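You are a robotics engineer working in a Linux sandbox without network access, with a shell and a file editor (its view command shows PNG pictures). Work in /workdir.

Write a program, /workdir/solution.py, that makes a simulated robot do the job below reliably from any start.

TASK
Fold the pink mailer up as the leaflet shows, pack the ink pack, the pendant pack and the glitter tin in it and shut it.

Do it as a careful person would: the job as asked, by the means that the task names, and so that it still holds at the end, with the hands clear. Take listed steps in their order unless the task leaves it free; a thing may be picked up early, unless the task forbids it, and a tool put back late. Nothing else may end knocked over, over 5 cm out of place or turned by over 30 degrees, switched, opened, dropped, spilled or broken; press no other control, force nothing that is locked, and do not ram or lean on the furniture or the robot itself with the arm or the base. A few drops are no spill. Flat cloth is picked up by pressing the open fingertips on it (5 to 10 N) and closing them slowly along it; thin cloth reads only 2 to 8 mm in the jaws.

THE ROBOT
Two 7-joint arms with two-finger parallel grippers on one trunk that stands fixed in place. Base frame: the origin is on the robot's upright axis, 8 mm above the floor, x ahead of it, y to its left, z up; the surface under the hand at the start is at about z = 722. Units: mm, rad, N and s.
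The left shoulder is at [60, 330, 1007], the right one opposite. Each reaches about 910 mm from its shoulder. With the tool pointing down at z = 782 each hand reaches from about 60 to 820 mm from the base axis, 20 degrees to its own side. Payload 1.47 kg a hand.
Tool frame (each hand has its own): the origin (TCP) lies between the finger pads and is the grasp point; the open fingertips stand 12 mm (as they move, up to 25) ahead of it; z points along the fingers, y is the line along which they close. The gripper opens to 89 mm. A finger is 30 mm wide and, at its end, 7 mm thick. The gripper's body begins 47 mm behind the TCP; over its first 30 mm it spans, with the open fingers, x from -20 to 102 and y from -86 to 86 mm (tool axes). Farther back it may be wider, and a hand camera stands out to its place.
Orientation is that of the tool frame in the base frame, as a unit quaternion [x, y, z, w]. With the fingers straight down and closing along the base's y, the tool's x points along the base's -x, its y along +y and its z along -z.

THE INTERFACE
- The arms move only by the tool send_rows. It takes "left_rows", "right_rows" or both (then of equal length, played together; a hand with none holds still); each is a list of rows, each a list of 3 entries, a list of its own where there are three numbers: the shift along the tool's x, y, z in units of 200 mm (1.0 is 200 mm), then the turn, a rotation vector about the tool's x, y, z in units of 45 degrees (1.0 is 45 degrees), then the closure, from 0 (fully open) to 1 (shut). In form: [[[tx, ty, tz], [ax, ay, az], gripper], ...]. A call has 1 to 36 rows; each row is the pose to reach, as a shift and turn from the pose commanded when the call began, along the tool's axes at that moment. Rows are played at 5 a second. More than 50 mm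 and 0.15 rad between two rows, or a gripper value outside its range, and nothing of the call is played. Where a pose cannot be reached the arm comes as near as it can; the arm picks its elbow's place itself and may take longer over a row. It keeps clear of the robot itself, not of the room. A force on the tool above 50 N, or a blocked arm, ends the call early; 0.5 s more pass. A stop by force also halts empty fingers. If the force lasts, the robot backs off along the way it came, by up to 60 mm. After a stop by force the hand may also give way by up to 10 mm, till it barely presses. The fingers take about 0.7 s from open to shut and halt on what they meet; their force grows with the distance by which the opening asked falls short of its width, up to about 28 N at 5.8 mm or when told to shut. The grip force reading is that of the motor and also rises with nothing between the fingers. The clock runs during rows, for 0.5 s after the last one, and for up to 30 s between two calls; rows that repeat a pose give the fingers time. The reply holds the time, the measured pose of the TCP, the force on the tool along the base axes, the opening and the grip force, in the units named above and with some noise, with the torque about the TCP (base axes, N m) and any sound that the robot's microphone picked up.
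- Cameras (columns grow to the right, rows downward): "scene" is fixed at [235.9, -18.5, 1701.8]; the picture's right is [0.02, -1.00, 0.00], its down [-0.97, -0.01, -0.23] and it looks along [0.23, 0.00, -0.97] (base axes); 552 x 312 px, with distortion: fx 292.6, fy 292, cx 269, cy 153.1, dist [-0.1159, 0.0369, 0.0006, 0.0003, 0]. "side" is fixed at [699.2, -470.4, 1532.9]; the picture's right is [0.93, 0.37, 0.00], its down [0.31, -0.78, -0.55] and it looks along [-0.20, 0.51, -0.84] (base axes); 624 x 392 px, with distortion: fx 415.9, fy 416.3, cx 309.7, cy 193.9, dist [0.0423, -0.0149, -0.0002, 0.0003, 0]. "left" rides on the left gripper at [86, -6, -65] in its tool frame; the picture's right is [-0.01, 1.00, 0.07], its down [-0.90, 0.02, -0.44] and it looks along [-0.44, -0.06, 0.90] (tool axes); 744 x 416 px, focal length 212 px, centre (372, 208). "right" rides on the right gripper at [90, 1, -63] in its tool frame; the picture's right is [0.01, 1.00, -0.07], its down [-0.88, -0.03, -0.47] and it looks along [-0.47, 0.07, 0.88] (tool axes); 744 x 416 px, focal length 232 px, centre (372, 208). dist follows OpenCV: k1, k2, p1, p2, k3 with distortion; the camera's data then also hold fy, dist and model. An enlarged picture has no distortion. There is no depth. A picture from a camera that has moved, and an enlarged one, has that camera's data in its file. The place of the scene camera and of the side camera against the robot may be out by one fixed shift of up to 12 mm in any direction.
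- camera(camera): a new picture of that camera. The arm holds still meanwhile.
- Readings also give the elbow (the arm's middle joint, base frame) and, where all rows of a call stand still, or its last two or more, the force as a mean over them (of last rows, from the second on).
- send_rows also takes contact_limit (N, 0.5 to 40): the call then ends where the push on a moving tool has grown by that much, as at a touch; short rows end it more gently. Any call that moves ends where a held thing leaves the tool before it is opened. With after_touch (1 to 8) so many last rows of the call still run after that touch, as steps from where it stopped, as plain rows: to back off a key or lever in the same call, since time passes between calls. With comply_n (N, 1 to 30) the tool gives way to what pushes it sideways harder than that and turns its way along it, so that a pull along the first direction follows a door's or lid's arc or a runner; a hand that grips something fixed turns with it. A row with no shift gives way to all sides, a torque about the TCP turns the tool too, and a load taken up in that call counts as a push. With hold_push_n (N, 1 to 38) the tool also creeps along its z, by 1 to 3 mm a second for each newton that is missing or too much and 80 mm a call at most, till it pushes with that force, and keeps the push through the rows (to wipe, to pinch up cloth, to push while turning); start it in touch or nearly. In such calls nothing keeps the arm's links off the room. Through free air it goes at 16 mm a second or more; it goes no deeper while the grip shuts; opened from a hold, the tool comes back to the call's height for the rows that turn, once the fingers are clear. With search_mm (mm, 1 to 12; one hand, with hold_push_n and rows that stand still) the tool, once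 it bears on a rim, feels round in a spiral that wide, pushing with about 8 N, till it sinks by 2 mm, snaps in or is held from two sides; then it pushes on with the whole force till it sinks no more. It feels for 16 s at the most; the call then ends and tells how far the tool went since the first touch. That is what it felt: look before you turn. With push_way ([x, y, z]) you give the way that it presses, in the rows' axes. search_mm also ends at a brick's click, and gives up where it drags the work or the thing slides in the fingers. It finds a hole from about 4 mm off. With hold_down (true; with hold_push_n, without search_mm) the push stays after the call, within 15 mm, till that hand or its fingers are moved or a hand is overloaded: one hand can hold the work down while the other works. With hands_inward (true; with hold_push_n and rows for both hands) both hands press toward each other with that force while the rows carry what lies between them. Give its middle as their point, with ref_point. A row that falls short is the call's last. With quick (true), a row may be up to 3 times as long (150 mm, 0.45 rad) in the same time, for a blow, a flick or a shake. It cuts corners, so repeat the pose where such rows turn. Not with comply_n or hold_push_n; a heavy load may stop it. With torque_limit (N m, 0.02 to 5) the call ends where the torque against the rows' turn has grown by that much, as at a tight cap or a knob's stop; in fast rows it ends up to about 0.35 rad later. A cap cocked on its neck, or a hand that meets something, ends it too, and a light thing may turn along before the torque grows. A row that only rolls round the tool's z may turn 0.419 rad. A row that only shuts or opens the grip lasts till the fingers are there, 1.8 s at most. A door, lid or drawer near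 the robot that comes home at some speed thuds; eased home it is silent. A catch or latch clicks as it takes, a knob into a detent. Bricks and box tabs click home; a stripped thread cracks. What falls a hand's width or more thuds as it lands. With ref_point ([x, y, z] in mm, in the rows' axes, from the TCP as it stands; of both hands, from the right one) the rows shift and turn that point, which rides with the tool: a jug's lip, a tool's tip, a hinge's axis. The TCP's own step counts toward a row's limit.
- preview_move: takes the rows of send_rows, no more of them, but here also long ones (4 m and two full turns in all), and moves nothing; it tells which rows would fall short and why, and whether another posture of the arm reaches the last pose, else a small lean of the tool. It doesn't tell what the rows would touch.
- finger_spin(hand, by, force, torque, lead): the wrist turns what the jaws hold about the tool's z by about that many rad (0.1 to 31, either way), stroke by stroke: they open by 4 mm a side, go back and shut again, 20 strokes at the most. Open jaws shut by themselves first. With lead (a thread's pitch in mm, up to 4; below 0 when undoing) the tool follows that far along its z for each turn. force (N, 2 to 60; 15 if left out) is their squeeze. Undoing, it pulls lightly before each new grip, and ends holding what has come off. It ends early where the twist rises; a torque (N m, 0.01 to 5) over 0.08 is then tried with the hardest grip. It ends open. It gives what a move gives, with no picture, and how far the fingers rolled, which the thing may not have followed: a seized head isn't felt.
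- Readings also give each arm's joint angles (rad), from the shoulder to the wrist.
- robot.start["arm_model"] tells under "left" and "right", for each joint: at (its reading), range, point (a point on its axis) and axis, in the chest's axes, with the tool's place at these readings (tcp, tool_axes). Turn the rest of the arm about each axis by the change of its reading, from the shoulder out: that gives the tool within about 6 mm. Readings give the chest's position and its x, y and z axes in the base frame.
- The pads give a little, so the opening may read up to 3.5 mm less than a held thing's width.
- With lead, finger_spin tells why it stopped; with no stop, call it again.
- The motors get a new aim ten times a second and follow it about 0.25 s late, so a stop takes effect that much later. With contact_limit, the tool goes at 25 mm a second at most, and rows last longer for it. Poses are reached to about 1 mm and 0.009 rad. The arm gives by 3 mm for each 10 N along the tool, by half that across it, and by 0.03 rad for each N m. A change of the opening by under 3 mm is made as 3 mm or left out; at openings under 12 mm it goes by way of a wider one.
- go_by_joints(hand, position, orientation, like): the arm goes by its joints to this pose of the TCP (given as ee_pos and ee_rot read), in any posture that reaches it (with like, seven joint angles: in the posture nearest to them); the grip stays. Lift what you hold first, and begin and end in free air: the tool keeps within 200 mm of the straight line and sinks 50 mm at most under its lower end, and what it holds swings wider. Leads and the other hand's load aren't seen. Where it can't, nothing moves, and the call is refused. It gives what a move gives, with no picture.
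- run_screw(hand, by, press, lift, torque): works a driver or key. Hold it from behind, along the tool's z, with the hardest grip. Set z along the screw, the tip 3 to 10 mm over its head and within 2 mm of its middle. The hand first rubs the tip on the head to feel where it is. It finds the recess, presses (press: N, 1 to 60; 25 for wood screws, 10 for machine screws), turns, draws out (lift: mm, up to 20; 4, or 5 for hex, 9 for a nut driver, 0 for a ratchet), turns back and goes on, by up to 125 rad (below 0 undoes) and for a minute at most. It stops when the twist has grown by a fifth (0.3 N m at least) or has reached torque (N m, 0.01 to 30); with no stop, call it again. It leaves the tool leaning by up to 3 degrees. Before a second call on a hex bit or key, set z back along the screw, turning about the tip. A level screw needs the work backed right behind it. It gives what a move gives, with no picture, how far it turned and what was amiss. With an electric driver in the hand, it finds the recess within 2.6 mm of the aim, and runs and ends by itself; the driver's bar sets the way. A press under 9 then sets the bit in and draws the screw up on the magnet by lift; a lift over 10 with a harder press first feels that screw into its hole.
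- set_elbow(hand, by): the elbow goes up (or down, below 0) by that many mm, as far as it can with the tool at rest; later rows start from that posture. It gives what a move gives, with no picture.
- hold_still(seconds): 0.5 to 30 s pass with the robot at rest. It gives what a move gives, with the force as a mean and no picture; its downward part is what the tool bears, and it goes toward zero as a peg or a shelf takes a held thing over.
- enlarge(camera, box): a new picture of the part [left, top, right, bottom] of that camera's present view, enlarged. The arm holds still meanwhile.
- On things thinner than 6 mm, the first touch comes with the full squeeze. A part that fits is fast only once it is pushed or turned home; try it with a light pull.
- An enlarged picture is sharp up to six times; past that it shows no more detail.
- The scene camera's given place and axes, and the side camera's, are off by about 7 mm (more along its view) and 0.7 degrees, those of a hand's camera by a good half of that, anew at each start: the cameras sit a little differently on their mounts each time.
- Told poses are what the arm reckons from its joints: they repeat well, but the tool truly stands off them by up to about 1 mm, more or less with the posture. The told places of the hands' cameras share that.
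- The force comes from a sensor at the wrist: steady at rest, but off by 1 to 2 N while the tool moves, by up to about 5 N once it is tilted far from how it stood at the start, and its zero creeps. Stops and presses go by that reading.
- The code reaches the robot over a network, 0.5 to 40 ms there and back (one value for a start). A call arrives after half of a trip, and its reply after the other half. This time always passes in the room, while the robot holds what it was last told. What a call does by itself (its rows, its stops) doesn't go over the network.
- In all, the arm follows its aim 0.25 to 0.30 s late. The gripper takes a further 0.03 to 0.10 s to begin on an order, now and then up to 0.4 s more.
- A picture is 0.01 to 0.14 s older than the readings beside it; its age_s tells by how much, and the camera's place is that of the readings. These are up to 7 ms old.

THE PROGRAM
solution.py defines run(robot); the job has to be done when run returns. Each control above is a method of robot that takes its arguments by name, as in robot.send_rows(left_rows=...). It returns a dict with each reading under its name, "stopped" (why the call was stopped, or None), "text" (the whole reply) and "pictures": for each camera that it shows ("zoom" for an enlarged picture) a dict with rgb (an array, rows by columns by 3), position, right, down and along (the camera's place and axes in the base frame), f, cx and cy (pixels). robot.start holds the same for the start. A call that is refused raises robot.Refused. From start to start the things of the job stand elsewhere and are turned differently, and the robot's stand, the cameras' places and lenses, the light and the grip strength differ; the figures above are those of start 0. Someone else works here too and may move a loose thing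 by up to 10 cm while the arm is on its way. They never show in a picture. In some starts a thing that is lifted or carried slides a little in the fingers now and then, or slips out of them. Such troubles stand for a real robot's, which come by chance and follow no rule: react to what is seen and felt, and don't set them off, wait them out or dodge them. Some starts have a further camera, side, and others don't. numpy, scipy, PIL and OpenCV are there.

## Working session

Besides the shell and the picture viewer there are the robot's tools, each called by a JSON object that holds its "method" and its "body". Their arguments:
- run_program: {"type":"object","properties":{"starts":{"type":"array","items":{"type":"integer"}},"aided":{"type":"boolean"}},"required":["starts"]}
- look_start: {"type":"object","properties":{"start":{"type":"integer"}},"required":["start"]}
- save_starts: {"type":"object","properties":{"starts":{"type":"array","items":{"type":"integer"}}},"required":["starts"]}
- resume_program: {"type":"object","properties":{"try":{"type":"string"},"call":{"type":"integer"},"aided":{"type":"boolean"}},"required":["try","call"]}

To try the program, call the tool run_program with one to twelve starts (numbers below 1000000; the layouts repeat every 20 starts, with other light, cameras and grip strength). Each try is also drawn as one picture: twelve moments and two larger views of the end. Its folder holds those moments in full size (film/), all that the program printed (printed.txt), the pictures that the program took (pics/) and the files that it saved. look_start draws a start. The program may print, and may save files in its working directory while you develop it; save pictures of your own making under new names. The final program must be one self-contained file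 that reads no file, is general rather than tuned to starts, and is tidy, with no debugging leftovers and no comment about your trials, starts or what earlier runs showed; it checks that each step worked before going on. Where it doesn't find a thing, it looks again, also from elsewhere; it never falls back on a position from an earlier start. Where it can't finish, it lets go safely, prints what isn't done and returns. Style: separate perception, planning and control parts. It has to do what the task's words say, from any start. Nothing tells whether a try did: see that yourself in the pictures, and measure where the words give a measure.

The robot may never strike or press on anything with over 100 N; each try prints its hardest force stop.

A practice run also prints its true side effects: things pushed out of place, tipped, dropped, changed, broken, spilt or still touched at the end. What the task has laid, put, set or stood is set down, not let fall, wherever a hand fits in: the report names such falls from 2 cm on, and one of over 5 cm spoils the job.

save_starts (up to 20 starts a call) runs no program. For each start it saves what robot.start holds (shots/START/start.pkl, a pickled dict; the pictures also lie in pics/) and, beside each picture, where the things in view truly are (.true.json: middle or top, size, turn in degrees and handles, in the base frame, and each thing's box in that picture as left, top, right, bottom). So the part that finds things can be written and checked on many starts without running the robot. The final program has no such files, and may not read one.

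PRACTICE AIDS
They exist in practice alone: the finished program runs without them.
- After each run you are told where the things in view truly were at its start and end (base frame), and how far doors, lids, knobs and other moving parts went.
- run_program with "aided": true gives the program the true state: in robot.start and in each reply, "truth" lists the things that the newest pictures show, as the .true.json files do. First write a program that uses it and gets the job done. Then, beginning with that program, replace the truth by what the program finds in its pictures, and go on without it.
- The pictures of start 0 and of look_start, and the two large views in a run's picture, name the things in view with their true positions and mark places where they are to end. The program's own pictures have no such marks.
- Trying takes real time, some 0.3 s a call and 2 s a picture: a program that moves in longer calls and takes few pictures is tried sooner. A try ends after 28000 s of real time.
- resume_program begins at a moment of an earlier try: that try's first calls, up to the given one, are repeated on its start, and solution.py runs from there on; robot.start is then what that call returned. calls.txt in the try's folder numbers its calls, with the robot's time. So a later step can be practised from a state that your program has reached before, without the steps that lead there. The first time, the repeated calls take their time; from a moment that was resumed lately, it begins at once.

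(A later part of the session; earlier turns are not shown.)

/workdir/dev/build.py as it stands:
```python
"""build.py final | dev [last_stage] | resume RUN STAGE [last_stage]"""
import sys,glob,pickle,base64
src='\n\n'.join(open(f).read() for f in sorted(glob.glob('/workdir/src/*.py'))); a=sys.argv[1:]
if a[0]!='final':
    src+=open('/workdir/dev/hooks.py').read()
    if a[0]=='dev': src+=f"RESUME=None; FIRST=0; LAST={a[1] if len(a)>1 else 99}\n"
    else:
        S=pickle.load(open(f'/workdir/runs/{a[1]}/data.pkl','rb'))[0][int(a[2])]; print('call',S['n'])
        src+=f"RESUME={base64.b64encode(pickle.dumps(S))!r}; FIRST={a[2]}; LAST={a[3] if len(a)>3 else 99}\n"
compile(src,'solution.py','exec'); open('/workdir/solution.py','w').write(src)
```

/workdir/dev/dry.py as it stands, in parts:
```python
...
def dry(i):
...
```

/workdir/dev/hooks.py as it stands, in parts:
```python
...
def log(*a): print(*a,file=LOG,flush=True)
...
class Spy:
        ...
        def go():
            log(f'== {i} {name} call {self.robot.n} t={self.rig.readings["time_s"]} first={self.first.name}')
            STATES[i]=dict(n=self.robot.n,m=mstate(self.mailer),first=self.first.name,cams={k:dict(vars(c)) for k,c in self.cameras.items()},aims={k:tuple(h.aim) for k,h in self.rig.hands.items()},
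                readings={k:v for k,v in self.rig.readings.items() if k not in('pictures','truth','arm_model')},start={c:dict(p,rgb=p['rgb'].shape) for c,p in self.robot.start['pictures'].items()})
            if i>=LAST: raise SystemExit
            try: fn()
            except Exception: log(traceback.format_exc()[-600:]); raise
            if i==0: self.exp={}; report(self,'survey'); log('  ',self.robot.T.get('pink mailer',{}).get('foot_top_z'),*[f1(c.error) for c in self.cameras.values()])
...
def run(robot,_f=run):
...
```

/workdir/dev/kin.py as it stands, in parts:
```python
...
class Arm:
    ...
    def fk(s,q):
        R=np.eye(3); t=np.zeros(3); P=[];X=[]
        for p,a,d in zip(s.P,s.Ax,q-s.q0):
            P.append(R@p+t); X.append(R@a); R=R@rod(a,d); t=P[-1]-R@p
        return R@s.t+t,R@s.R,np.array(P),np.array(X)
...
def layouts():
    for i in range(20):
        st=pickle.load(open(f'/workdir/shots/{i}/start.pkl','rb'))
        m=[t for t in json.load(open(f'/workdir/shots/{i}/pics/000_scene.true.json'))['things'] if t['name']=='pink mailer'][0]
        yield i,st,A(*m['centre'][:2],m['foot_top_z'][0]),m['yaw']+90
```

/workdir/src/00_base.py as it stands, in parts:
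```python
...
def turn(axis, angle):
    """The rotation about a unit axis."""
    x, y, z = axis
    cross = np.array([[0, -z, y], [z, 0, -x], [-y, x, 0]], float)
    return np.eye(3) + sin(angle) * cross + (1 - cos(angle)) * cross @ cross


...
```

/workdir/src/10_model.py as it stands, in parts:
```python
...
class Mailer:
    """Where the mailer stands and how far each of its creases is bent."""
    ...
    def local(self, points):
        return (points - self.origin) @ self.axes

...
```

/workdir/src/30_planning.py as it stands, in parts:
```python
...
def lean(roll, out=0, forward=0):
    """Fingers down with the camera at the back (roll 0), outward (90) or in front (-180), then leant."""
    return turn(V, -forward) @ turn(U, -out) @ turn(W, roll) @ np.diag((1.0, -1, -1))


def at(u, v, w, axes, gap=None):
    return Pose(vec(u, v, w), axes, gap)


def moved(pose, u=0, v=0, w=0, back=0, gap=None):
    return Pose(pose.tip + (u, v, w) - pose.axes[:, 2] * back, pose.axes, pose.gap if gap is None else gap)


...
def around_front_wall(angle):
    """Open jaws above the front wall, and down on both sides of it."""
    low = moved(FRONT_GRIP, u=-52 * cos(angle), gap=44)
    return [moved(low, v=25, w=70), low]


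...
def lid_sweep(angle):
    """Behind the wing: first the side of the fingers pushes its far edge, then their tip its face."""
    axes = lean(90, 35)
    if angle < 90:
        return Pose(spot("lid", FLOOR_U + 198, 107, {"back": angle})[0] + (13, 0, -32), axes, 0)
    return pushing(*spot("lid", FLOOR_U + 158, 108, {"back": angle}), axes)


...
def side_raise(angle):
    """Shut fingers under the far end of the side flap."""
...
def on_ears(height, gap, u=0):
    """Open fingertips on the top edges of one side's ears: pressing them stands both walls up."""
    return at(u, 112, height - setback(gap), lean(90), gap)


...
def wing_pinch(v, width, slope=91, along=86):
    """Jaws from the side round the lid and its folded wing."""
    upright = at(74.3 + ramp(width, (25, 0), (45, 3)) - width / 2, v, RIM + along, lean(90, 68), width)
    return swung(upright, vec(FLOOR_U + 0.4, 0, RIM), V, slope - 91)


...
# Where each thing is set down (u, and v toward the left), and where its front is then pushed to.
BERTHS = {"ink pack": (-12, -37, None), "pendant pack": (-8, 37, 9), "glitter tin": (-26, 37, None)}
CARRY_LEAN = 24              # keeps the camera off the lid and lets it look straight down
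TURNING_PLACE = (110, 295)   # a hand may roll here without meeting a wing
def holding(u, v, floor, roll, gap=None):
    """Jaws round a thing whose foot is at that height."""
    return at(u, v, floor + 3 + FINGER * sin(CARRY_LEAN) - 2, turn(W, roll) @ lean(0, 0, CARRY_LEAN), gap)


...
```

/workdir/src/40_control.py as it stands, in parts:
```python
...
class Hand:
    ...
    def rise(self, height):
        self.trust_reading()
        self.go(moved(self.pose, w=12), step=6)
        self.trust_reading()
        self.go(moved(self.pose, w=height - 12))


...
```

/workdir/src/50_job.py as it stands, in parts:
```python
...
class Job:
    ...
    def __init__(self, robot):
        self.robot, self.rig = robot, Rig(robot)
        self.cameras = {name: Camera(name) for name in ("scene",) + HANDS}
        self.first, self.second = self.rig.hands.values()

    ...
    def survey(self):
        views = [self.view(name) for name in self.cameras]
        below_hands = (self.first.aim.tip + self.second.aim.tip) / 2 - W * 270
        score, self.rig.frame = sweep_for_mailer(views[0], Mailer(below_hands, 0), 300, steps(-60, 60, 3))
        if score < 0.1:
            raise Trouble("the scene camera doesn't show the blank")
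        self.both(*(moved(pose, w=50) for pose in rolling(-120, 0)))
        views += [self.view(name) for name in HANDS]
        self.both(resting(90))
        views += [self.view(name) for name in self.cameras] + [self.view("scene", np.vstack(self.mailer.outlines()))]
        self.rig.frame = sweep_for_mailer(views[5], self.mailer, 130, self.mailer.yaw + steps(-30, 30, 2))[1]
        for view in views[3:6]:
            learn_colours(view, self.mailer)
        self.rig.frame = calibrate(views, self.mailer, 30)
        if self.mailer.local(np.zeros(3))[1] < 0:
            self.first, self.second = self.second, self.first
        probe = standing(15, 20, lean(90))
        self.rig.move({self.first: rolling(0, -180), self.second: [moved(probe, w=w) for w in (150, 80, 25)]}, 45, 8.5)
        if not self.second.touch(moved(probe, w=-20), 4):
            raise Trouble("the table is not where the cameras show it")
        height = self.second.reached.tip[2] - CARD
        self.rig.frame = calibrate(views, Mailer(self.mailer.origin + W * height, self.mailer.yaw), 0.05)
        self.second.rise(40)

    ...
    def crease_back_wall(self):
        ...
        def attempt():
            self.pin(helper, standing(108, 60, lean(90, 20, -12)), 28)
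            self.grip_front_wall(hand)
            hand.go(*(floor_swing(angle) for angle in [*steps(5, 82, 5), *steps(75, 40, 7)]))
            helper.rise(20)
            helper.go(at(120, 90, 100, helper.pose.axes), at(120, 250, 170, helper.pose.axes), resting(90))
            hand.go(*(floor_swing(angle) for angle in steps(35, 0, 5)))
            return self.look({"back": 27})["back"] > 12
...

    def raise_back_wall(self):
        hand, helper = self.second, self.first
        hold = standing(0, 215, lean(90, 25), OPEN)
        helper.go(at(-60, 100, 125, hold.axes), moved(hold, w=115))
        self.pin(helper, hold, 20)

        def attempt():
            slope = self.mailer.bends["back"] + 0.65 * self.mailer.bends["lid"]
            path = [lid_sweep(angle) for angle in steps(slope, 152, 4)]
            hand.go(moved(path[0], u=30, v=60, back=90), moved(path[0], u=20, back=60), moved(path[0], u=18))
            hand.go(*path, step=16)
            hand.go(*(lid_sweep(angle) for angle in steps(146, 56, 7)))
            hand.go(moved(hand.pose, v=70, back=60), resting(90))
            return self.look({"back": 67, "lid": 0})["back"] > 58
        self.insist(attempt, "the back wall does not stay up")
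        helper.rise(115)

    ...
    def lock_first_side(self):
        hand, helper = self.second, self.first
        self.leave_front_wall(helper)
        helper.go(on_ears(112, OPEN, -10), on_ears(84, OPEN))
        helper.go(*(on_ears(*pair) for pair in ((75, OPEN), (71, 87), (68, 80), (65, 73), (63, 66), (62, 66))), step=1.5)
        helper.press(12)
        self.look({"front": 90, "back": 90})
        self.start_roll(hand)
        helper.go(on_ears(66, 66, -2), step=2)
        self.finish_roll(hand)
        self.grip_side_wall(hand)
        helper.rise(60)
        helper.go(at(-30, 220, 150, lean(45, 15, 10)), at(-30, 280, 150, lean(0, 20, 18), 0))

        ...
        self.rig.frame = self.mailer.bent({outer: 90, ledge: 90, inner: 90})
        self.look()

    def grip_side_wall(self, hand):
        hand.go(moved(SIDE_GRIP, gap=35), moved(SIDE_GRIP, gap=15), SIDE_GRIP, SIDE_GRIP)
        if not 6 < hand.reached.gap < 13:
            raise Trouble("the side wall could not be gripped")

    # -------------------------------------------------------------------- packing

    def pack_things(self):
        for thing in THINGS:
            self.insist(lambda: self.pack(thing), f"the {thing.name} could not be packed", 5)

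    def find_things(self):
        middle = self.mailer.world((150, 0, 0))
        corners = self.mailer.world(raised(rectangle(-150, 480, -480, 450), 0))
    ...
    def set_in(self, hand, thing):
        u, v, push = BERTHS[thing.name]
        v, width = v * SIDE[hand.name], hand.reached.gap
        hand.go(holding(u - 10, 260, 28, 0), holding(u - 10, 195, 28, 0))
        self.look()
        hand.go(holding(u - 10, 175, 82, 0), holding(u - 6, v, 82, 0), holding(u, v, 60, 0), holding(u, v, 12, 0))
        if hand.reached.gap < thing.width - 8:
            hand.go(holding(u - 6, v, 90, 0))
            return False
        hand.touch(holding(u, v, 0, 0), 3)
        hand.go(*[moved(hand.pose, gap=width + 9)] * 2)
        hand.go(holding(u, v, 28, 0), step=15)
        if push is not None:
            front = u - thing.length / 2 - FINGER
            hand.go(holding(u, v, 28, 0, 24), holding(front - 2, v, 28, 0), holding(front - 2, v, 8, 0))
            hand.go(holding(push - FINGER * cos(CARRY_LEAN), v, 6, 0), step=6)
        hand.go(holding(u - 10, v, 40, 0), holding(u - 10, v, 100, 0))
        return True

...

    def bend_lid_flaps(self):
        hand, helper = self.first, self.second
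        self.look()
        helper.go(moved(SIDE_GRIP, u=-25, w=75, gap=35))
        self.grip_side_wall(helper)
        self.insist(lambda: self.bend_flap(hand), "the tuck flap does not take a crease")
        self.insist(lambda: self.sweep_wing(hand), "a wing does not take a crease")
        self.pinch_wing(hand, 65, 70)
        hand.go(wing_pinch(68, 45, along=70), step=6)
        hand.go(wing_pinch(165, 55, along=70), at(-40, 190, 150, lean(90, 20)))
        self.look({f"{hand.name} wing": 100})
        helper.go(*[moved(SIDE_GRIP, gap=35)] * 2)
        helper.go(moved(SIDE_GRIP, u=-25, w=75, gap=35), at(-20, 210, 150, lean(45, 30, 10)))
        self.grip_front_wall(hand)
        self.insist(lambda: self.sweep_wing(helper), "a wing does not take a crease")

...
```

```bash
cd /workdir
cd dev && cat > reach.py <<'E'
from lib import *
import kin
from scipy.optimize import least_squares
LAY=list(kin.layouts())
def solve(arm,p,R):
    lo,hi=arm.lim.T.copy(); lo[6],hi[6]=-9,9; best=None
    def f(q):
        t,Rt,P,X=arm.fk(q); return np.r_[(t-p)/300,Rotation.from_matrix(Rt@R.T).as_rotvec()]
    def J(q):
        t,Rt,P,X=arm.fk(q); return np.r_[np.cross(X,t-P).T/300,X.T]
    for seed in([1.1,-.3,-.6,2.1,-.2,1.3,1],[2.2,-.3,-2.1,2.6,1.5,1.1,0],[.5,-.4,.1,2.6,.5,.7,1.5]):
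        r=least_squares(f,np.clip(seed,lo+.01,hi-.01),J,bounds=(lo,hi),max_nfev=40)
        if best is None or r.cost<best.cost: best=r
        if best.cost<1e-6: break
    return best.x,np.sqrt(2*best.cost),''.join(str(j+1) for j in range(6) if min(best.x[j]-lo[j],hi[j]-best.x[j])<.01)
def base(i,h,p):
    _,st,O,yaw=LAY[i]; M=np.diag((1.,SIDE[h],1)); B=turn(W,yaw); R=B@M@p.axes@M
    return O+B@M@p.tip-R[:,2]*25,R
def first(i): return 'left' if Mailer(*LAY[i][2:]).local(np.zeros(3))[1]>0 else 'right'
def check(name,p):
    out=[]
    for i in range(20):
        for h in HANDS:
            q,e,l=solve(kin.Arm(LAY[i][1],h),*base(i,h,p))
            if e>.005: out.append(f"{i}{'F' if h==first(i) else 'S'}:{e:.2f}j{l}")
    print(name,*out[:8])
if __name__=='__main__':
    a=kin.Arm(LAY[1][1],'left'); print(np.degrees(a.lim).T.round()); print(a.P.round().tolist()); print([(i,int(O[0]),int(O[1]),int(y)) for i,_,O,y in LAY])
    check('sidegrip',SIDE_GRIP); check('setin',holding(-26,37,0,0)); check('sweep0',moved(lid_sweep(27),u=20,back=40)); check('front',around_front_wall(70)[0]); check('raise',moved(side_raise(12),v=35)); check('ears',on_ears(112,89)); check('carry',wing_pinch(73,9,21))
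E
python3 reach.py
```

```text
[[-175. -116. -175.   -3. -175.  -95. -175.]
 [ 175.  118.  175.  181.  175.  178.  175.]]
[[60.0, 330.0, 1007.0], [60.0, 330.0, 1007.0], [13.0, 388.0, 1290.0], [58.0, 365.0, 1303.0], [368.0, 199.0, 1302.0], [368.0, 199.0, 1302.0], [434.0, 162.0, 1204.0]]
[(0, 375, 10, -11), (1, 401, -6, -6), (2, 429, -29, 4), (3, 425, 29, 5), (4, 388, 39, -9), (5, 405, -71, -1), (6, 397, 66, 0), (7, 442, -100, -2), (8, 439, -40, 15), (9, 450, 20, -9), (10, 432, 64, -14), (11, 370, 21, -3), (12, 407, 116, -19), (13, 475, -31, 11), (14, 390, 30, -5), (15, 459, -84, 21), (16, 356, -7, -1), (17, 429, -114, 12), (18, 420, 79, -34), (19, 446, -35, 2)]
sidegrip
setin
sweep0 8S:0.02j1 13S:0.07j1 15S:0.11j 18S:0.13j
front
raise 18F:0.01j4
ears
carry
```

```bash
cd /workdir && for s in 0 15 18; do grep '^\[' runs/033_start$s/log.txt; done; grep -h "joints allow" runs/*/log.txt runs/*/printed.txt | head -2 | cut -c150-600; grep -h -E '^(   q |[0-9.-]+,[0-9.-]+,)' runs/0{15,18,29,30,31,32}*/log.txt
```

```text
[] 0.4,-0.5,-0.0,2.6,-0.1,0.7,0.2 0.4,-0.8,0.2,2.7,-0.1,0.9,0.8
[] 0.0,-0.3,-0.0,2.3,0.2,1.2,1.3 -0.1,-0.8,0.1,2.7,0.2,1.2,1.7
[] 0.8,-0.3,-0.0,2.4,-0.4,0.9,1.3 0.9,-0.2,-0.8,2.3,-0.1,0.7,-0.2
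[] 0.5,-0.6,-0.2,2.6,0.0,1.1,2.3 0.7,0.3,-0.9,1.7,0.4,1.3,0.8
[] 2.0,0.4,-2.0,2.2,0.7,0.9,-0.9 0.1,-0.6,0.7,2.5,0.0,1.1,1.4
[] 0.9,0.7,-1.3,1.6,0.7,1.6,0.5 0.0,-1.1,0.5,2.8,0.5,1.4,2.3
]
]"]
   q left 1.4,-0.4,-0.9,2.4,0.1,0.8,1.9
   q right 0.5,-0.4,0.1,2.7,0.5,0.7,1.9
1.0,-1.1,-1.5,2.7,-0.4,0.7,-0.2
2.5,-0.2,-2.4,2.2,1.3,1.3,0.8
2.5,-0.5,-2.5,2.4,1.6,1.4,-2.0
2.3,0.2,-2.0,2.8,2.2,1.0,-0.5
2.2,-0.2,-2.1,2.8,1.9,1.1,-0.7
2.3,-0.5,-2.3,2.8,1.9,1.1,-1.3
```

```bash
cd /workdir && python3 - <<'E'
p='src/50_job.py'; s=open(p).read()
a=s.index('    def raise_back_wall'); b=s.index('    # -------------------------------------------------------------------- packing')
s=s[:a]+s[a:b].replace('self.first','@@').replace('self.second','self.first').replace('@@','self.second')+s[b:]
a=s.index('    def bend_lid_flaps')
s=s[:a]+s[a:].replace('self.first, self.second','self.second, self.first')
s=s.replace('''        helper.rise(60)
        helper.go(at(-30, 220''','''        helper.rise(20)
        helper.go(moved(helper.pose, u=-30, w=30, gap=20), at(-30, 220''')
s=s.replace('''hand.go(holding(push - FINGER * cos(CARRY_LEAN), v, 6, 0), step=6)''','''hand.go(at(push - FINGER * cos(25), v, 13, lean(0, 0, 25)), step=6)''')
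open(p,'w').write(s)
p='src/30_planning.py'; s=open(p).read()
s=s.replace('(-12, -37, None)','(-18, -37, None)').replace('(-8, 37, 9)','(-18, 32, 9)').replace('(-26, 37, None)','(-24, 33, None)').replace('CARRY_LEAN = 24              # keeps the camera off the lid and lets it look straight down','CARRY_LEAN = 16              # keeps the camera off the lid')
open(p,'w').write(s)
E
cd dev && python3 dry.py c 1 | grep -E "set_in|pick|lock|calls"; python3 build.py dev 4
```

```text
213 calls 458.09999999999974 s right
lock_first_side:254 l knuck:L knuck:LLW
lock_first_side:257 l knuck:L knuck:LLW
set_in:355 r knuck:RIW knuck:RWT
set_in:356 r knuck:RIW knuck:RWT
set_in:356 l knuck:LIW knuck:LWT
set_in:360 l knuck:FW
set_in:361 l knuck:FW
set_in:355 l knuck:LIW knuck:LWT
shut_lid:428 l block:L block:TF body:L body:TF brk:TF cam:L cam:LLW cam:TF knuck:L knuck:TF
shut_lid:429 l block:TF body:L body:TF brk:TF cam:L cam:LLW cam:TF knuck:L knuck:TF
```

{"method": "run_program", "body": {"starts": [1,18,15,12], "aided": true}}

```text
start 1: the program ran to its end; ended at 129 s after 97 calls; force stops 0; side effects: none; picture: runs/035_start1/film.png
truly, at the start (base frame, mm): pink mailer middle [401.0, -6.0, 729.0], turned -96.0 degrees; ink pack middle [584.0, -274.0, 737.0], turned 99.0 degrees; pink mailer inside top [405.0, -6.0, 731.0], turned -96.0 degrees; pendant pack middle [732.0, 191.0, 736.0], turned 12.0 degrees; glitter tin middle [573.0, 238.0, 736.0], turned -98.0 degrees; pink mailer right back ear middle [489.0, -159.0, 729.0], turned to 0.0 degrees (shut 90.0, open 0.0); pink mailer right outer wall middle [385.0, -153.0, 729.0], turned to 0.0 degrees (shut 90.0, open 0.0); pink mailer right wall top middle [381.0, -190.0, 729.0],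 turned to 0.0 degrees (shut 90.0, open 0.0); pink mailer right inner wall middle [377.0, -226.0, 729.0], turned to 0.0 degrees (shut 90.0, open 0.0); pink mailer left wall top middle [420.0, 178.0, 729.0], turned to 0.0 degrees (shut 90.0, open 0.0); pink mailer left outer wall middle [417.0, 141.0, 729.0], turned to 0.0 degrees (shut 90.0, open 0.0); pink mailer left inner wall middle [424.0, 214.0, 729.0], turned to 0.0 degrees (shut 90.0, open 0.0); pink mailer left back ear middle [520.0, 124.0, 729.0], turned to 0.0 degrees (shut 90.0, open 0.0); pink mailer back wall middle [506.0, -17.0, 729.0], turned to -0.0 degrees (shut 90.0, open 0.0); pink mailer right front ear middle [282.0, -136.0, 729.0], turned to -0.0 degrees (shut 90.0, open 0.0); pink mailer right lid wing middle [597.0, -156.0, 729.0], turned to 0.0 degrees (shut 90.0, open 0.0)
truly, at the end (base frame, mm): pink mailer middle [399.0, -3.0, 729.0], turned -96.0 degrees; ink pack middle [584.0, -274.0, 737.0], turned 99.0 degrees; pink mailer inside top [403.0, -3.0, 731.0], turned -96.0 degrees; pendant pack middle [732.0, 191.0, 736.0], turned 12.0 degrees; glitter tin middle [573.0, 238.0, 736.0], turned -98.0 degrees; pink mailer left inner wall middle [422.0, 218.0, 729.0], turned to 0.1 degrees (shut 90.0, open 0.0); pink mailer left wall top middle [418.0, 181.0, 730.0], turned to -0.1 degrees (shut 90.0, open 0.0); pink mailer left outer wall middle [414.0, 144.0, 730.0], turned to 0.0 degrees (shut 90.0, open 0.0); pink mailer left front ear middle [329.0, 148.0, 759.0], turned to -5.4 degrees (shut 90.0, open 0.0); pink mailer left back ear middle [499.0, 130.0, 759.0], turned to -1.0 degrees (shut 90.0, open 0.0); pink mailer left lid wing middle [537.0, 112.0, 858.0], turned to 0.1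 degrees (shut 90.0, open 0.0); pink mailer right lid wing middle [510.0, -142.0, 858.0], turned to 1.5 degrees (shut 90.0, open 0.0); pink mailer right inner wall middle [377.0, -223.0, 730.0], turned to 0.0 degrees (shut 90.0, open 0.0); pink mailer right wall top middle [380.0, -187.0, 730.0], turned to 0.0 degrees (shut 90.0, open 0.0); pink mailer right front ear middle [300.0, -136.0, 759.0], turned to -5.4 degrees (shut 90.0, open 0.0); pink mailer right outer wall middle [384.0, -149.0, 730.0], turned to 0.0 degrees (shut 90.0, open 0.0)
truly, parts that move: pink mailer right back ear turns from 90 (shut) to 0 (open) degrees: 0 at the start, -1 to 0 on the way, -1 at the end; pink mailer right outer wall turns from 90 (shut) to 0 (open) degrees: 0 at the start, 0 to 1 on the way, 0 at the end; pink mailer right wall top turns from 90 (shut) to 0 (open) degrees: 0 at the start, 0 to 0 on the way, 0 at the end; pink mailer right inner wall turns from 90 (shut) to 0 (open) degrees: 0 at the start, 0 to 0 on the way, 0 at the end; pink mailer left wall top turns from 90 (shut) to 0 (open) degrees: 0 at the start, -0.2 to 0 on the way, -0.1 at the end; pink mailer left outer wall turns from 90 (shut) to 0 (open) degrees: 0 at the start, 0 to 1.1 on the way, 0 at the end; pink mailer left inner wall turns from 90 (shut) to 0 (open) degrees: 0 at the start, 0 to 0.2 on the way, 0.1 at the end; pink mailer left back ear turns from 90 (shut) to 0 (open) degrees: 0 at the start, -3.4 to 0.1 on the way, -1 at the end

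start 18: the program ran to its end; ended at 25 s after 16 calls; force stops 0; side effects: none; picture: runs/035_start18/film.png
truly, at the start (base frame, mm): pink mailer middle [420.0, 79.0, 729.0], turned -124.0 degrees; ink pack middle [449.0, -224.0, 736.0], turned 21.0 degrees; pink mailer inside top [424.0, 77.0, 730.0], turned -124.0 degrees; pendant pack middle [739.0, 175.0, 735.0], turned -66.0 degrees; glitter tin middle [655.0, 209.0, 736.0], turned 89.0 degrees; pink mailer left front ear middle [415.0, 255.0, 729.0], turned to -0.0 degrees (shut 90.0, open 0.0); pink mailer left wall top middle [525.0, 231.0, 729.0], turned to 0.0 degrees (shut 90.0, open 0.0); pink mailer left outer wall middle [504.0, 200.0, 729.0], turned to 0.0 degrees (shut 90.0, open 0.0); pink mailer left inner wall middle [546.0, 261.0, 729.0], turned to 0.0 degrees (shut 90.0, open 0.0); pink mailer left back ear middle [587.0, 137.0, 729.0], turned to 0.0 degrees (shut 90.0, open 0.0); pink mailer front wall middle [333.0, 138.0, 729.0], turned to 0.0 degrees (shut 90.0, open 0.0); pink mailer right back ear middle [426.0, -98.0, 729.0], turned to 0.0 degrees (shut 90.0, open 0.0); pink mailer right lid wing middle [522.0, -146.0, 729.0], turned to 0.0 degrees (shut 90.0, open 0.0); pink mailer back wall middle [507.0, 19.0, 729.0], turned to -0.0 degrees (shut 90.0, open 0.0); pink mailer right outer wall middle [337.0, -43.0, 729.0], turned to 0.0 degrees (shut 90.0, open 0.0); pink mailer right wall top middle [316.0, -74.0, 729.0], turned to 0.0 degrees (shut 90.0, open 0.0)
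truly, at the end (base frame, mm): pink mailer middle [420.0, 79.0, 729.0], turned -124.0 degrees; ink pack middle [449.0, -224.0, 736.0], turned 21.0 degrees; pink mailer inside top [424.0, 76.0, 730.0], turned -124.0 degrees; pendant pack middle [739.0, 175.0, 735.0], turned -66.0 degrees; glitter tin middle [655.0, 209.0, 736.0], turned 89.0 degrees; pink mailer back wall middle [507.0, 19.0, 729.0], turned to 0.0 degrees (shut 90.0, open 0.0); pink mailer front wall middle [334.0, 138.0, 729.0], turned to 0.0 degrees (shut 90.0, open 0.0); pink mailer left outer wall middle [504.0, 200.0, 729.0], turned to 0.0 degrees (shut 90.0, open 0.0); pink mailer right front ear middle [254.0, 20.0, 729.0], turned to 0.0 degrees (shut 90.0, open 0.0); pink mailer left back ear middle [587.0, 137.0, 729.0], turned to 0.0 degrees (shut 90.0, open 0.0); pink mailer left wall top middle [525.0, 231.0, 729.0], turned to -0.0 degrees (shut 90.0, open 0.0); pink mailer right outer wall middle [337.0, -43.0, 729.0], turned to 0.0 degrees (shut 90.0, open 0.0); pink mailer left front ear middle [415.0, 255.0, 729.0], turned to 0.0 degrees (shut 90.0, open 0.0); pink mailer right wall top middle [316.0, -74.0, 729.0], turned to -0.0 degrees (shut 90.0, open 0.0); pink mailer right back ear middle [426.0, -98.0, 729.0], turned to 0.0 degrees (shut 90.0, open 0.0); pink mailer lid middle [593.0, -40.0, 729.0], turned to -0.0 degrees (shut 90.0, open 0.0)
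truly, parts that move: pink mailer left front ear turns from 90 (shut) to 0 (open) degrees: -0 at the start, -0 to -0 on the way, 0 at the end; pink mailer left wall top turns from 90 (shut) to 0 (open) degrees: 0 at the start, 0 to 0 on the way, -0 at the end; pink mailer left outer wall turns from 90 (shut) to 0 (open) degrees: 0 at the start, 0 to 0 on the way, 0 at the end; pink mailer left inner wall turns from 90 (shut) to 0 (open) degrees: 0 at the start, 0 to 0 on the way, -0 at the end; pink mailer left back ear turns from 90 (shut) to 0 (open) degrees: 0 at the start, 0 to 0 on the way, 0 at the end; pink mailer front wall turns from 90 (shut) to 0 (open) degrees: 0 at the start, 0 to 0 on the way, 0 at the end; pink mailer right back ear turns from 90 (shut) to 0 (open) degrees: 0 at the start, 0 to 0 on the way, 0 at the end; pink mailer right lid wing turns from 90 (shut) to 0 (open) degrees: 0 at the start, 0 to 0 on the way, 0 at the end
Stopped while raising the front wall: right hand out of reach, approached as far as the arm can: row 5 (row 5: the arm would meet the other arm; short by 17.0 mm and 0.0 rad).
Not done: raising the front wall, creasing the back wall, raising the back wall, folding the ears in, raising the side walls, locking the first side wall, locking the second side wall, packing the things, bending the flap and the wings, shutting the lid

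start 15: the program ran to its end; ended at 133 s after 101 calls; force stops 0; side effects: none; picture: runs/035_start15/film.png
truly, at the start (base frame, mm): pink mailer middle [459.0, -84.0, 725.0], turned -69.0 degrees; ink pack middle [740.0, -228.0, 732.0], turned 148.0 degrees; pink mailer inside top [463.0, -83.0, 726.0], turned -69.0 degrees; pendant pack middle [733.0, 229.0, 732.0], turned 35.0 degrees; glitter tin middle [501.0, 207.0, 731.0], turned 138.0 degrees; pink mailer front wall middle [361.0, -123.0, 725.0], turned to 0.0 degrees (shut 90.0, open 0.0); pink mailer right front ear middle [414.0, -255.0, 725.0], turned to -0.0 degrees (shut 90.0, open 0.0); pink mailer right outer wall middle [513.0, -222.0, 725.0], turned to 0.0 degrees (shut 90.0, open 0.0); pink mailer left inner wall middle [378.0, 122.0, 725.0], turned to 0.0 degrees (shut 90.0, open 0.0); pink mailer right wall top middle [526.0, -256.0, 725.0], turned to 0.0 degrees (shut 90.0, open 0.0); pink mailer left wall top middle [392.0, 88.0, 725.0], turned to 0.0 degrees (shut 90.0, open 0.0); pink mailer left back ear middle [504.0, 86.0, 725.0], turned to 0.0 degrees (shut 90.0, open 0.0); pink mailer right inner wall middle [540.0, -291.0, 725.0], turned to 0.0 degrees (shut 90.0, open 0.0); pink mailer left outer wall middle [405.0, 53.0, 725.0], turned to 0.0 degrees (shut 90.0, open 0.0); pink mailer right back ear middle [608.0, -179.0, 725.0], turned to 0.0 degrees (shut 90.0, open 0.0); pink mailer back wall middle [557.0, -46.0, 725.0], turned to -0.0 degrees (shut 90.0, open 0.0)
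truly, at the end (base frame, mm): pink mailer middle [458.0, -85.0, 725.0], turned -69.0 degrees; ink pack middle [740.0, -228.0, 732.0], turned 148.0 degrees; pink mailer inside top [461.0, -83.0, 726.0], turned -69.0 degrees; pendant pack middle [733.0, 229.0, 732.0], turned 35.0 degrees; glitter tin middle [501.0, 207.0, 731.0], turned 138.0 degrees; pink mailer right inner wall middle [535.0, -292.0, 725.0], turned to 0.1 degrees (shut 90.0, open 0.0); pink mailer right wall top middle [523.0, -258.0, 725.0], turned to -0.1 degrees (shut 90.0, open 0.0); pink mailer right outer wall middle [509.0, -223.0, 725.0], turned to 0.0 degrees (shut 90.0, open 0.0); pink mailer right front ear middle [428.0, -248.0, 755.0], turned to -3.8 degrees (shut 90.0, open 0.0); pink mailer right back ear middle [588.0, -188.0, 754.0], turned to -1.0 degrees (shut 90.0, open 0.0); pink mailer right lid wing middle [619.0, -161.0, 854.0], turned to 0.2 degrees (shut 90.0, open 0.0); pink mailer left lid wing middle [529.0, 78.0, 854.0], turned to 1.5 degrees (shut 90.0, open 0.0); pink mailer left inner wall middle [380.0, 123.0, 725.0], turned to -0.0 degrees (shut 90.0, open 0.0); pink mailer left wall top middle [393.0, 88.0, 725.0], turned to 0.0 degrees (shut 90.0, open 0.0); pink mailer left front ear middle [329.0, 19.0, 755.0], turned to -3.8 degrees (shut 90.0, open 0.0); pink mailer left outer wall middle [406.0, 53.0, 725.0], turned to 0.0 degrees (shut 90.0, open 0.0)
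truly, parts that move: pink mailer front wall turns from 90 (shut) to 0 (open) degrees: 0 at the start, 0 to 142.9 on the way, 70.5 at the end; pink mailer right front ear turns from 90 (shut) to 0 (open) degrees: -0 at the start, -14.8 to -0 on the way, -3.8 at the end; pink mailer right outer wall turns from 90 (shut) to 0 (open) degrees: 0 at the start, 0 to 1.2 on the way, 0 at the end; pink mailer left inner wall turns from 90 (shut) to 0 (open) degrees: 0 at the start, 0 to 0 on the way, -0 at the end; pink mailer right wall top turns from 90 (shut) to 0 (open) degrees: 0 at the start, -0.2 to 0 on the way, -0.1 at the end; pink mailer left wall top turns from 90 (shut) to 0 (open) degrees: 0 at the start, 0 to 0 on the way, 0 at the end; pink mailer left back ear turns from 90 (shut) to 0 (open) degrees: 0 at the start, -1 to 0 on the way, -1 at the end; pink mailer right inner wall turns from 90 (shut) to 0 (open) degrees: 0 at the start, 0 to 0.2 on the way, 0.1 at the end

start 12: the program ran to its end; ended at 130 s after 97 calls; force stops 0; side effects: none; picture: runs/035_start12/film.png
truly, at the start (base frame, mm): pink mailer middle [407.0, 116.0, 737.0], turned -109.0 degrees; ink pack middle [611.0, -226.0, 744.0], turned 167.0 degrees; pink mailer inside top [411.0, 114.0, 738.0], turned -109.0 degrees; pendant pack middle [766.0, 129.0, 744.0], turned -89.0 degrees; glitter tin middle [607.0, 272.0, 743.0], turned -94.0 degrees; pink mailer right back ear middle [458.0, -53.0, 737.0], turned to 0.0 degrees (shut 90.0, open 0.0); pink mailer right wall top middle [346.0, -59.0, 737.0], turned to 0.0 degrees (shut 90.0, open 0.0); pink mailer right inner wall middle [334.0, -93.0, 737.0], turned to 0.0 degrees (shut 90.0, open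 0.0); pink mailer right lid wing middle [564.0, -75.0, 737.0], turned to 0.0 degrees (shut 90.0, open 0.0); pink mailer right outer wall middle [358.0, -23.0, 737.0], turned to 0.0 degrees (shut 90.0, open 0.0); pink mailer left outer wall middle [456.0, 255.0, 737.0], turned to 0.0 degrees (shut 90.0, open 0.0); pink mailer left front ear middle [356.0, 285.0, 737.0], turned to -0.0 degrees (shut 90.0, open 0.0); pink mailer left wall top middle [469.0, 290.0, 737.0], turned to 0.0 degrees (shut 90.0, open 0.0); pink mailer front wall middle [308.0, 151.0, 737.0], turned to 0.0 degrees (shut 90.0, open 0.0); pink mailer left inner wall middle [481.0, 325.0, 737.0], turned to 0.0 degrees (shut 90.0, open 0.0); pink mailer left back ear middle [553.0, 215.0, 737.0], turned to 0.0 degrees (shut 90.0, open 0.0)
truly, at the end (base frame, mm): pink mailer middle [406.0, 116.0, 737.0], turned -109.0 degrees; ink pack middle [611.0, -226.0, 744.0], turned 167.0 degrees; pink mailer inside top [409.0, 115.0, 738.0], turned -109.0 degrees; pendant pack middle [767.0, 132.0, 744.0], turned -90.0 degrees; glitter tin middle [607.0, 272.0, 743.0], turned -94.0 degrees; pink mailer left inner wall middle [476.0, 326.0, 737.0], turned to 0.1 degrees (shut 90.0, open 0.0); pink mailer left wall top middle [465.0, 292.0, 737.0], turned to -0.1 degrees (shut 90.0, open 0.0); pink mailer left outer wall middle [453.0, 256.0, 737.0], turned to 0.0 degrees (shut 90.0, open 0.0); pink mailer left front ear middle [372.0, 278.0, 767.0], turned to -0.7 degrees (shut 90.0, open 0.0); pink mailer left back ear middle [533.0, 224.0, 766.0], turned to -1.0 degrees (shut 90.0, open 0.0); pink mailer left lid wing middle [564.0, 198.0, 866.0], turned to 0.1 degrees (shut 90.0, open 0.0); pink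 mailer right lid wing middle [482.0, -44.0, 866.0], turned to 1.5 degrees (shut 90.0, open 0.0); pink mailer right inner wall middle [335.0, -94.0, 737.0], turned to -0.0 degrees (shut 90.0, open 0.0); pink mailer right front ear middle [281.0, 8.0, 767.0], turned to -0.7 degrees (shut 90.0, open 0.0); pink mailer right wall top middle [346.0, -59.0, 737.0], turned to 0.0 degrees (shut 90.0, open 0.0); pink mailer right outer wall middle [358.0, -23.0, 737.0], turned to 0.0 degrees (shut 90.0, open 0.0)
truly, parts that move: pink mailer right back ear turns from 90 (shut) to 0 (open) degrees: 0 at the start, -1 to 0 on the way, -1 at the end; pink mailer right wall top turns from 90 (shut) to 0 (open) degrees: 0 at the start, 0 to 0 on the way, 0 at the end; pink mailer right inner wall turns from 90 (shut) to 0 (open) degrees: 0 at the start, 0 to 0 on the way, -0 at the end; pink mailer right lid wing turns from 90 (shut) to 0 (open) degrees: 0 at the start, 0 to 6 on the way, 1.5 at the end; pink mailer right outer wall turns from 90 (shut) to 0 (open) degrees: 0 at the start, 0 to 1 on the way, 0 at the end; pink mailer left outer wall turns from 90 (shut) to 0 (open) degrees: 0 at the start, 0 to 1.1 on the way, 0 at the end; pink mailer left front ear turns from 90 (shut) to 0 (open) degrees: -0 at the start, -11.2 to -0 on the way, -0.7 at the end; pink mailer left wall top turns from 90 (shut) to 0 (open) degrees: 0 at the start, -0.2 to 0 on the way, -0.1 at the end
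```

```bash
cd /workdir; cut -c1-150 runs/035_start1/log.txt; for s in 15 12; do grep -E "LOOK|^   " runs/035_start$s/log.txt | cut -c1-130; done; cut -c1-150 runs/035_start18/log.txt | head -12
```

```text
== 0 finding the blank call 0 t=0.0 first=left
  #4 survey l -20,250,240 F -1,-0,1  
  #4 survey r -20,250,240 F 0,-0,0  
  #7 survey l -20,251,190 F -1,-0,1  
  #7 survey r -20,250,190 F 0,-0,-0  
  #12 survey r -20,250,190 F 0,0,0  
  #12 survey l 15,21,27 F 0,-0,0  
  #13 survey l 15,20,3 e 0.5,0.4,20.3 F -0,0,1 TOUCH 
  #14 survey l 15,20,15 F 0,0,-0  
  #15 survey l 15,21,43 F -0,-0,-0  
#15 LOOK survey 401,-5,727 -6.1 err -0.2,0.8 -0.1
   [728.0, 731.0] -6.0,3.7,21.6,0.6,-1.1,0.1 -5.2,1.5,2.3,0.2,0.0,0.1 -1.0,3.3,1.9,-0.0,-0.1,0.0
== 1 raising the front wall call 15 t=22.5 first=right
  #16 raise_front_wall r -168,20,77 F -0,-0,0  
  #17 pin l 16,1,-2 F -1,-0,1  
  #18 pin l 16,1,-4 F -8,6,30  
  #19 pin l 15,1,-4 e 4.5,-2.9,-0.1 F -3,0,31  
#22 LOOK pin c0.80 401,-5,727 -6.0 err -0.3,0.6 -0.0
  #23 lift_front_edge r -162,19,-7 F -0,0,0 oF -3,0,30  
  #24 lift_front_edge r -162,18,-11 e -0.0,-1.5,2.7 F -1,-0,4 oF -3,1,31  
  #25 lift_front_edge r -161,17,-11 e -1.1,-2.2,2.8 F -3,-1,5 oF -3,1,30  
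  #26 lift_front_edge r -159,17,-12 e -0.7,-2.5,2.7 F -3,-1,5 oF -3,1,30  
  #27 lift_front_edge r -159,17,-12 e -1.2,-2.6,3.0 F -3,-1,5 oF -3,1,30  
  #28 lift_front_edge r -157,16,-13 e -1.1,-2.8,2.6 F -3,-1,5 oF -3,1,30  
  #29 lift_front_edge r -156,16,-13 e -2.2,-2.8,2.6 F -6,-2,6 oF -3,1,30  
  #30 lift_front_edge r -156,16,-13 e -3.7,-2.8,2.7 F -8,-1,7 oF -3,0,30  
  #31 lift_front_edge r -156,16,-13 e -4.9,-2.8,2.7 F -10,-2,7 oF -3,0,30  
  #32 lift_front_edge r -156,16,-13 e -6.2,-2.8,2.7 F -12,-1,8 oF -3,1,30  
  #33 lift_front_edge r -150,22,-11 e -4.9,2.3,-1.4 F -9,2,-1 oF -3,1,32  
  #34 lift_front_edge r -119,20,36 e -3.6,0.0,0.7 F -8,1,4 oF -2,1,31  
  #35 lift_front_edge r -167,19,37 F -0,-0,-0 oF -2,0,30  
#38 LOOK lift_front_edge c0.82 405,-5,727 -5.7 err 0.2,0.7 0.3 FW=26/26
  #39 raise_front_wall l 8,2,-3 e -3.5,2.6,-11.1 F 1,-2,8  
  #40 raise_front_wall l 6,4,5 e -2.3,1.3,-4.3 F -1,0,1 stopped in row 1 (left hand): LEFT 
  #41 pin l 34,46,9 F -1,0,1  
  #42 pin l 35,46,8 F -12,4,32  
  #43 pin l 35,46,8 e 7.7,-2.2,0.0 F -1,0,30  
#46 LOOK pin c0.84 402,-3,727 -5.7 err -0.4,0.7 0.3
  #47 push_front_wall r -162,25,16 F 0,-1,0 oF -2,1,33  
  #48 push_front_wall r -45,25,29 e -4.2,-0.0,5.5 F -10,4,14 oF -2,0,31  
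  #49 push_front_wall r -124,26,39 F 0,-1,0 oF -2,0,32  
#52 LOOK push_front_wall c0.90 403,-3,727 -5.9 err 0.9,1.3 0.1 FW=72/72 LFE=-5/-5 RFE=-6/-5
  #53 raise_front_wall r -139,26,149 F 0,-0,-0 oF -2,1,32  
  #54 raise_front_wall r -19,250,189 F -0,-0,-0 oF -3,1,34  
  #55 raise_front_wall r -20,250,189 F 0,-0,-0 oF -2,1,33  
  #56 raise_front_wall l 33,45,9 e -4.3,1.7,-11.3 F 1,-1,7  
  #57 raise_front_wall l 30,46,27 e -3.6,0.9,-5.1 F -1,-0,0  
== 2 creasing the back wall call 57 t=78.5 first=right
  #58 pin l 103,46,9 e -0.4,0.5,-1.5 F -0,-0,3  
  #59 pin l 103,46,8 e -0.1,0.1,-1.6 F -10,5,28  
  #60 pin l 103,46,8 e 4.8,-2.3,0.1 F -1,-0,25  
#63 LOOK pin c0.88 400,-2,727 -5.8 err 0.0,0.9 0.2
  #64 grip_front_wall r -88,44,38 F 1,-0,-0 gap 43.9 oF -3,1,29  
  #65 grip_front_wall r -72,45,38 e -0.4,-0.2,2.4 F -3,-0,5 gap 2.9 oF -3,1,28  
#68 LOOK grip_front_wall c0.85 400,-2,727 -5.8 err 0.0,1.1 0.2 FW=90/90
  #69 crease_back_wall r -34,46,129 F -0,2,-0 gap 3.1 oF -3,1,29  
  #70 crease_back_wall l 104,47,9 e -2.5,1.8,-11.5 F 3,-2,7  
  #71 crease_back_wall l 100,48,12 e -4.1,0.8,-4.8 F -1,-0,-0  
  #72 crease_back_wall l -20,250,189 F -1,-0,1  
  #73 crease_back_wall r -71,45,39 F 1,-1,0 gap 2.9  
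#76 LOOK crease_back_wall c0.82 402,-0,727 -5.7 err 0.5,1.7 0.3 BW=26/26
  #77 leave_front_wall r -75,47,39 F 0,-0,-0 gap 43.9  
  #78 leave_front_wall r -89,69,108 F 1,-1,-0 gap 43.9  
#81 LOOK leave_front_wall c0.83 402,-1,727 -5.6 err 0.3,1.8 0.4 FW=71/71
== 3 raising the back wall call 81 t=102.5 first=right
  #82 raise_back_wall l 0,197,112 F -1,-0,1  
  #83 pin l -0,196,-1 F -1,0,1  
  #84 pin l 0,196,-2 F -6,-1,20  
  #85 pin l 0,196,-2 e 2.7,0.3,0.1 F -2,-1,19  
#88 LOOK pin c0.83 402,-2,727 -5.5 err 0.5,1.5 0.5
  #89 raise_back_wall r 281,107,56 F 1,-0,-0 oF -2,-2,19  
  #90 raise_back_wall r -62,109,87 F 3,1,2 oF -2,-1,19  
  #91 raise_back_wall r 195,108,133 F 1,-0,-0 oF -3,-1,20  
  #92 raise_back_wall r -20,250,189 F 1,-0,-0 oF -2,-1,19  
#95 LOOK raise_back_wall c0.88 400,-2,727 -6.0 err 0.1,1.4 0.0 BW=64 L=7
  #96 raise_back_wall l -4,197,2 e -3.0,0.5,-7.8 F -1,-0,1  
  #97 raise_back_wall l -4,197,107 F -1,0,0  
== 4 folding the ears in call 97 t=128.7 first=right
#15 LOOK survey 459,-85,723 21.3 err -0.2,-0.9 0.3
   [723.0, 726.0] 3.5,6.4,22.0,-0.4,0.4,0.3 1.2,1.6,7.2,-0.1,0.1,-0.3 -0.0,6.0,14.3,0.4,0.1,-0.3
#22 LOOK pin c0.77 458,-85,723 21.1 err -1.1,-0.4 0.1
#42 LOOK lift_front_edge c0.80 463,-84,723 20.9 err -0.8,-0.4 -0.1 FW=21/20
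#50 LOOK pin c0.84 460,-85,723 21.1 err -0.2,-0.8 0.1
#56 LOOK push_front_wall c0.89 461,-85,723 21.1 err 1.0,-1.0 0.1 FW=72/71 LFE=-5/-4 RFE=-4/-4
#67 LOOK pin c0.88 459,-85,723 21.0 err 1.0,-0.0 0.0
#72 LOOK grip_front_wall c0.84 459,-85,723 21.0 err 1.0,-0.1 -0.0 FW=90/90
#80 LOOK crease_back_wall c0.83 460,-85,723 20.8 err 0.8,-0.8 -0.2 BW=27/26
#85 LOOK leave_front_wall c0.81 460,-85,723 20.6 err 0.7,-0.6 -0.4 FW=71/71
#92 LOOK pin c0.81 460,-85,723 20.5 err 0.8,-0.3 -0.5
#99 LOOK raise_back_wall c0.88 459,-85,722 20.8 err 0.7,-0.7 -0.2 BW=64/64 L=7
#15 LOOK survey 407,116,734 -19.3 err 0.3,-0.1 -0.3
   [735.0, 738.0] 4.5,-0.2,20.5,0.2,-0.1,0.1 0.1,-1.6,0.6,-0.1,0.3,-0.0 1.0,-0.4,-2.8,0.2,-0.1,-0.4
#22 LOOK pin c0.82 406,117,734 -19.3 err -1.0,0.3 -0.3
#38 LOOK lift_front_edge c0.85 409,116,734 -18.8 err -1.5,0.7 0.2 FW=23/23
#46 LOOK pin c0.86 407,118,734 -19.0 err -1.0,1.4 -0.0
#52 LOOK push_front_wall c0.90 408,117,734 -18.9 err -0.4,0.7 0.1 FW=71/71 LFE=-0/-1 RFE=-2/-1
#63 LOOK pin c0.89 405,117,734 -18.6 err 0.6,0.6 0.4
#68 LOOK grip_front_wall c0.81 405,118,734 -18.7 err 0.5,0.8 0.3 FW=90/90
#76 LOOK crease_back_wall c0.88 406,118,734 -18.7 err -0.2,0.7 0.3 BW=25/26
#81 LOOK leave_front_wall c0.87 406,118,734 -18.6 err 0.3,0.7 0.4 FW=70/70
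#88 LOOK pin c0.87 407,118,734 -18.6 err 0.5,0.8 0.4
#95 LOOK raise_back_wall c0.91 406,118,734 -18.7 err 0.0,0.6 0.3 BW=64 L=7
== 0 finding the blank call 0 t=0.0 first=left
  #4 survey l -20,250,240 F -0,-0,-0  
  #4 survey r -20,250,240 F -1,0,0  
  #7 survey l -20,250,190 F 0,-1,0  
  #7 survey r -20,250,190 F 0,1,-0  
  #12 survey r -21,250,190 F -1,0,0  
  #12 survey l 15,20,27 F 0,0,0  
  #13 survey l 15,20,3 e 0.2,0.5,20.3 F -1,-0,0 TOUCH 
  #14 survey l 15,21,15 F -0,-0,-0  
  #15 survey l 15,21,43 F -0,-1,0  
#15 LOOK survey 420,79,727 -34.4 err 0.1,-0.4 -0.4
   [727.0, 730.0] 2.2,2.6,8.9,-0.1,0.4,0.5 0.1,2.5,1.0,0.1,0.0,-0.4 -4.1,-0.1,5.8,0.5,-0.0,-0.1
```

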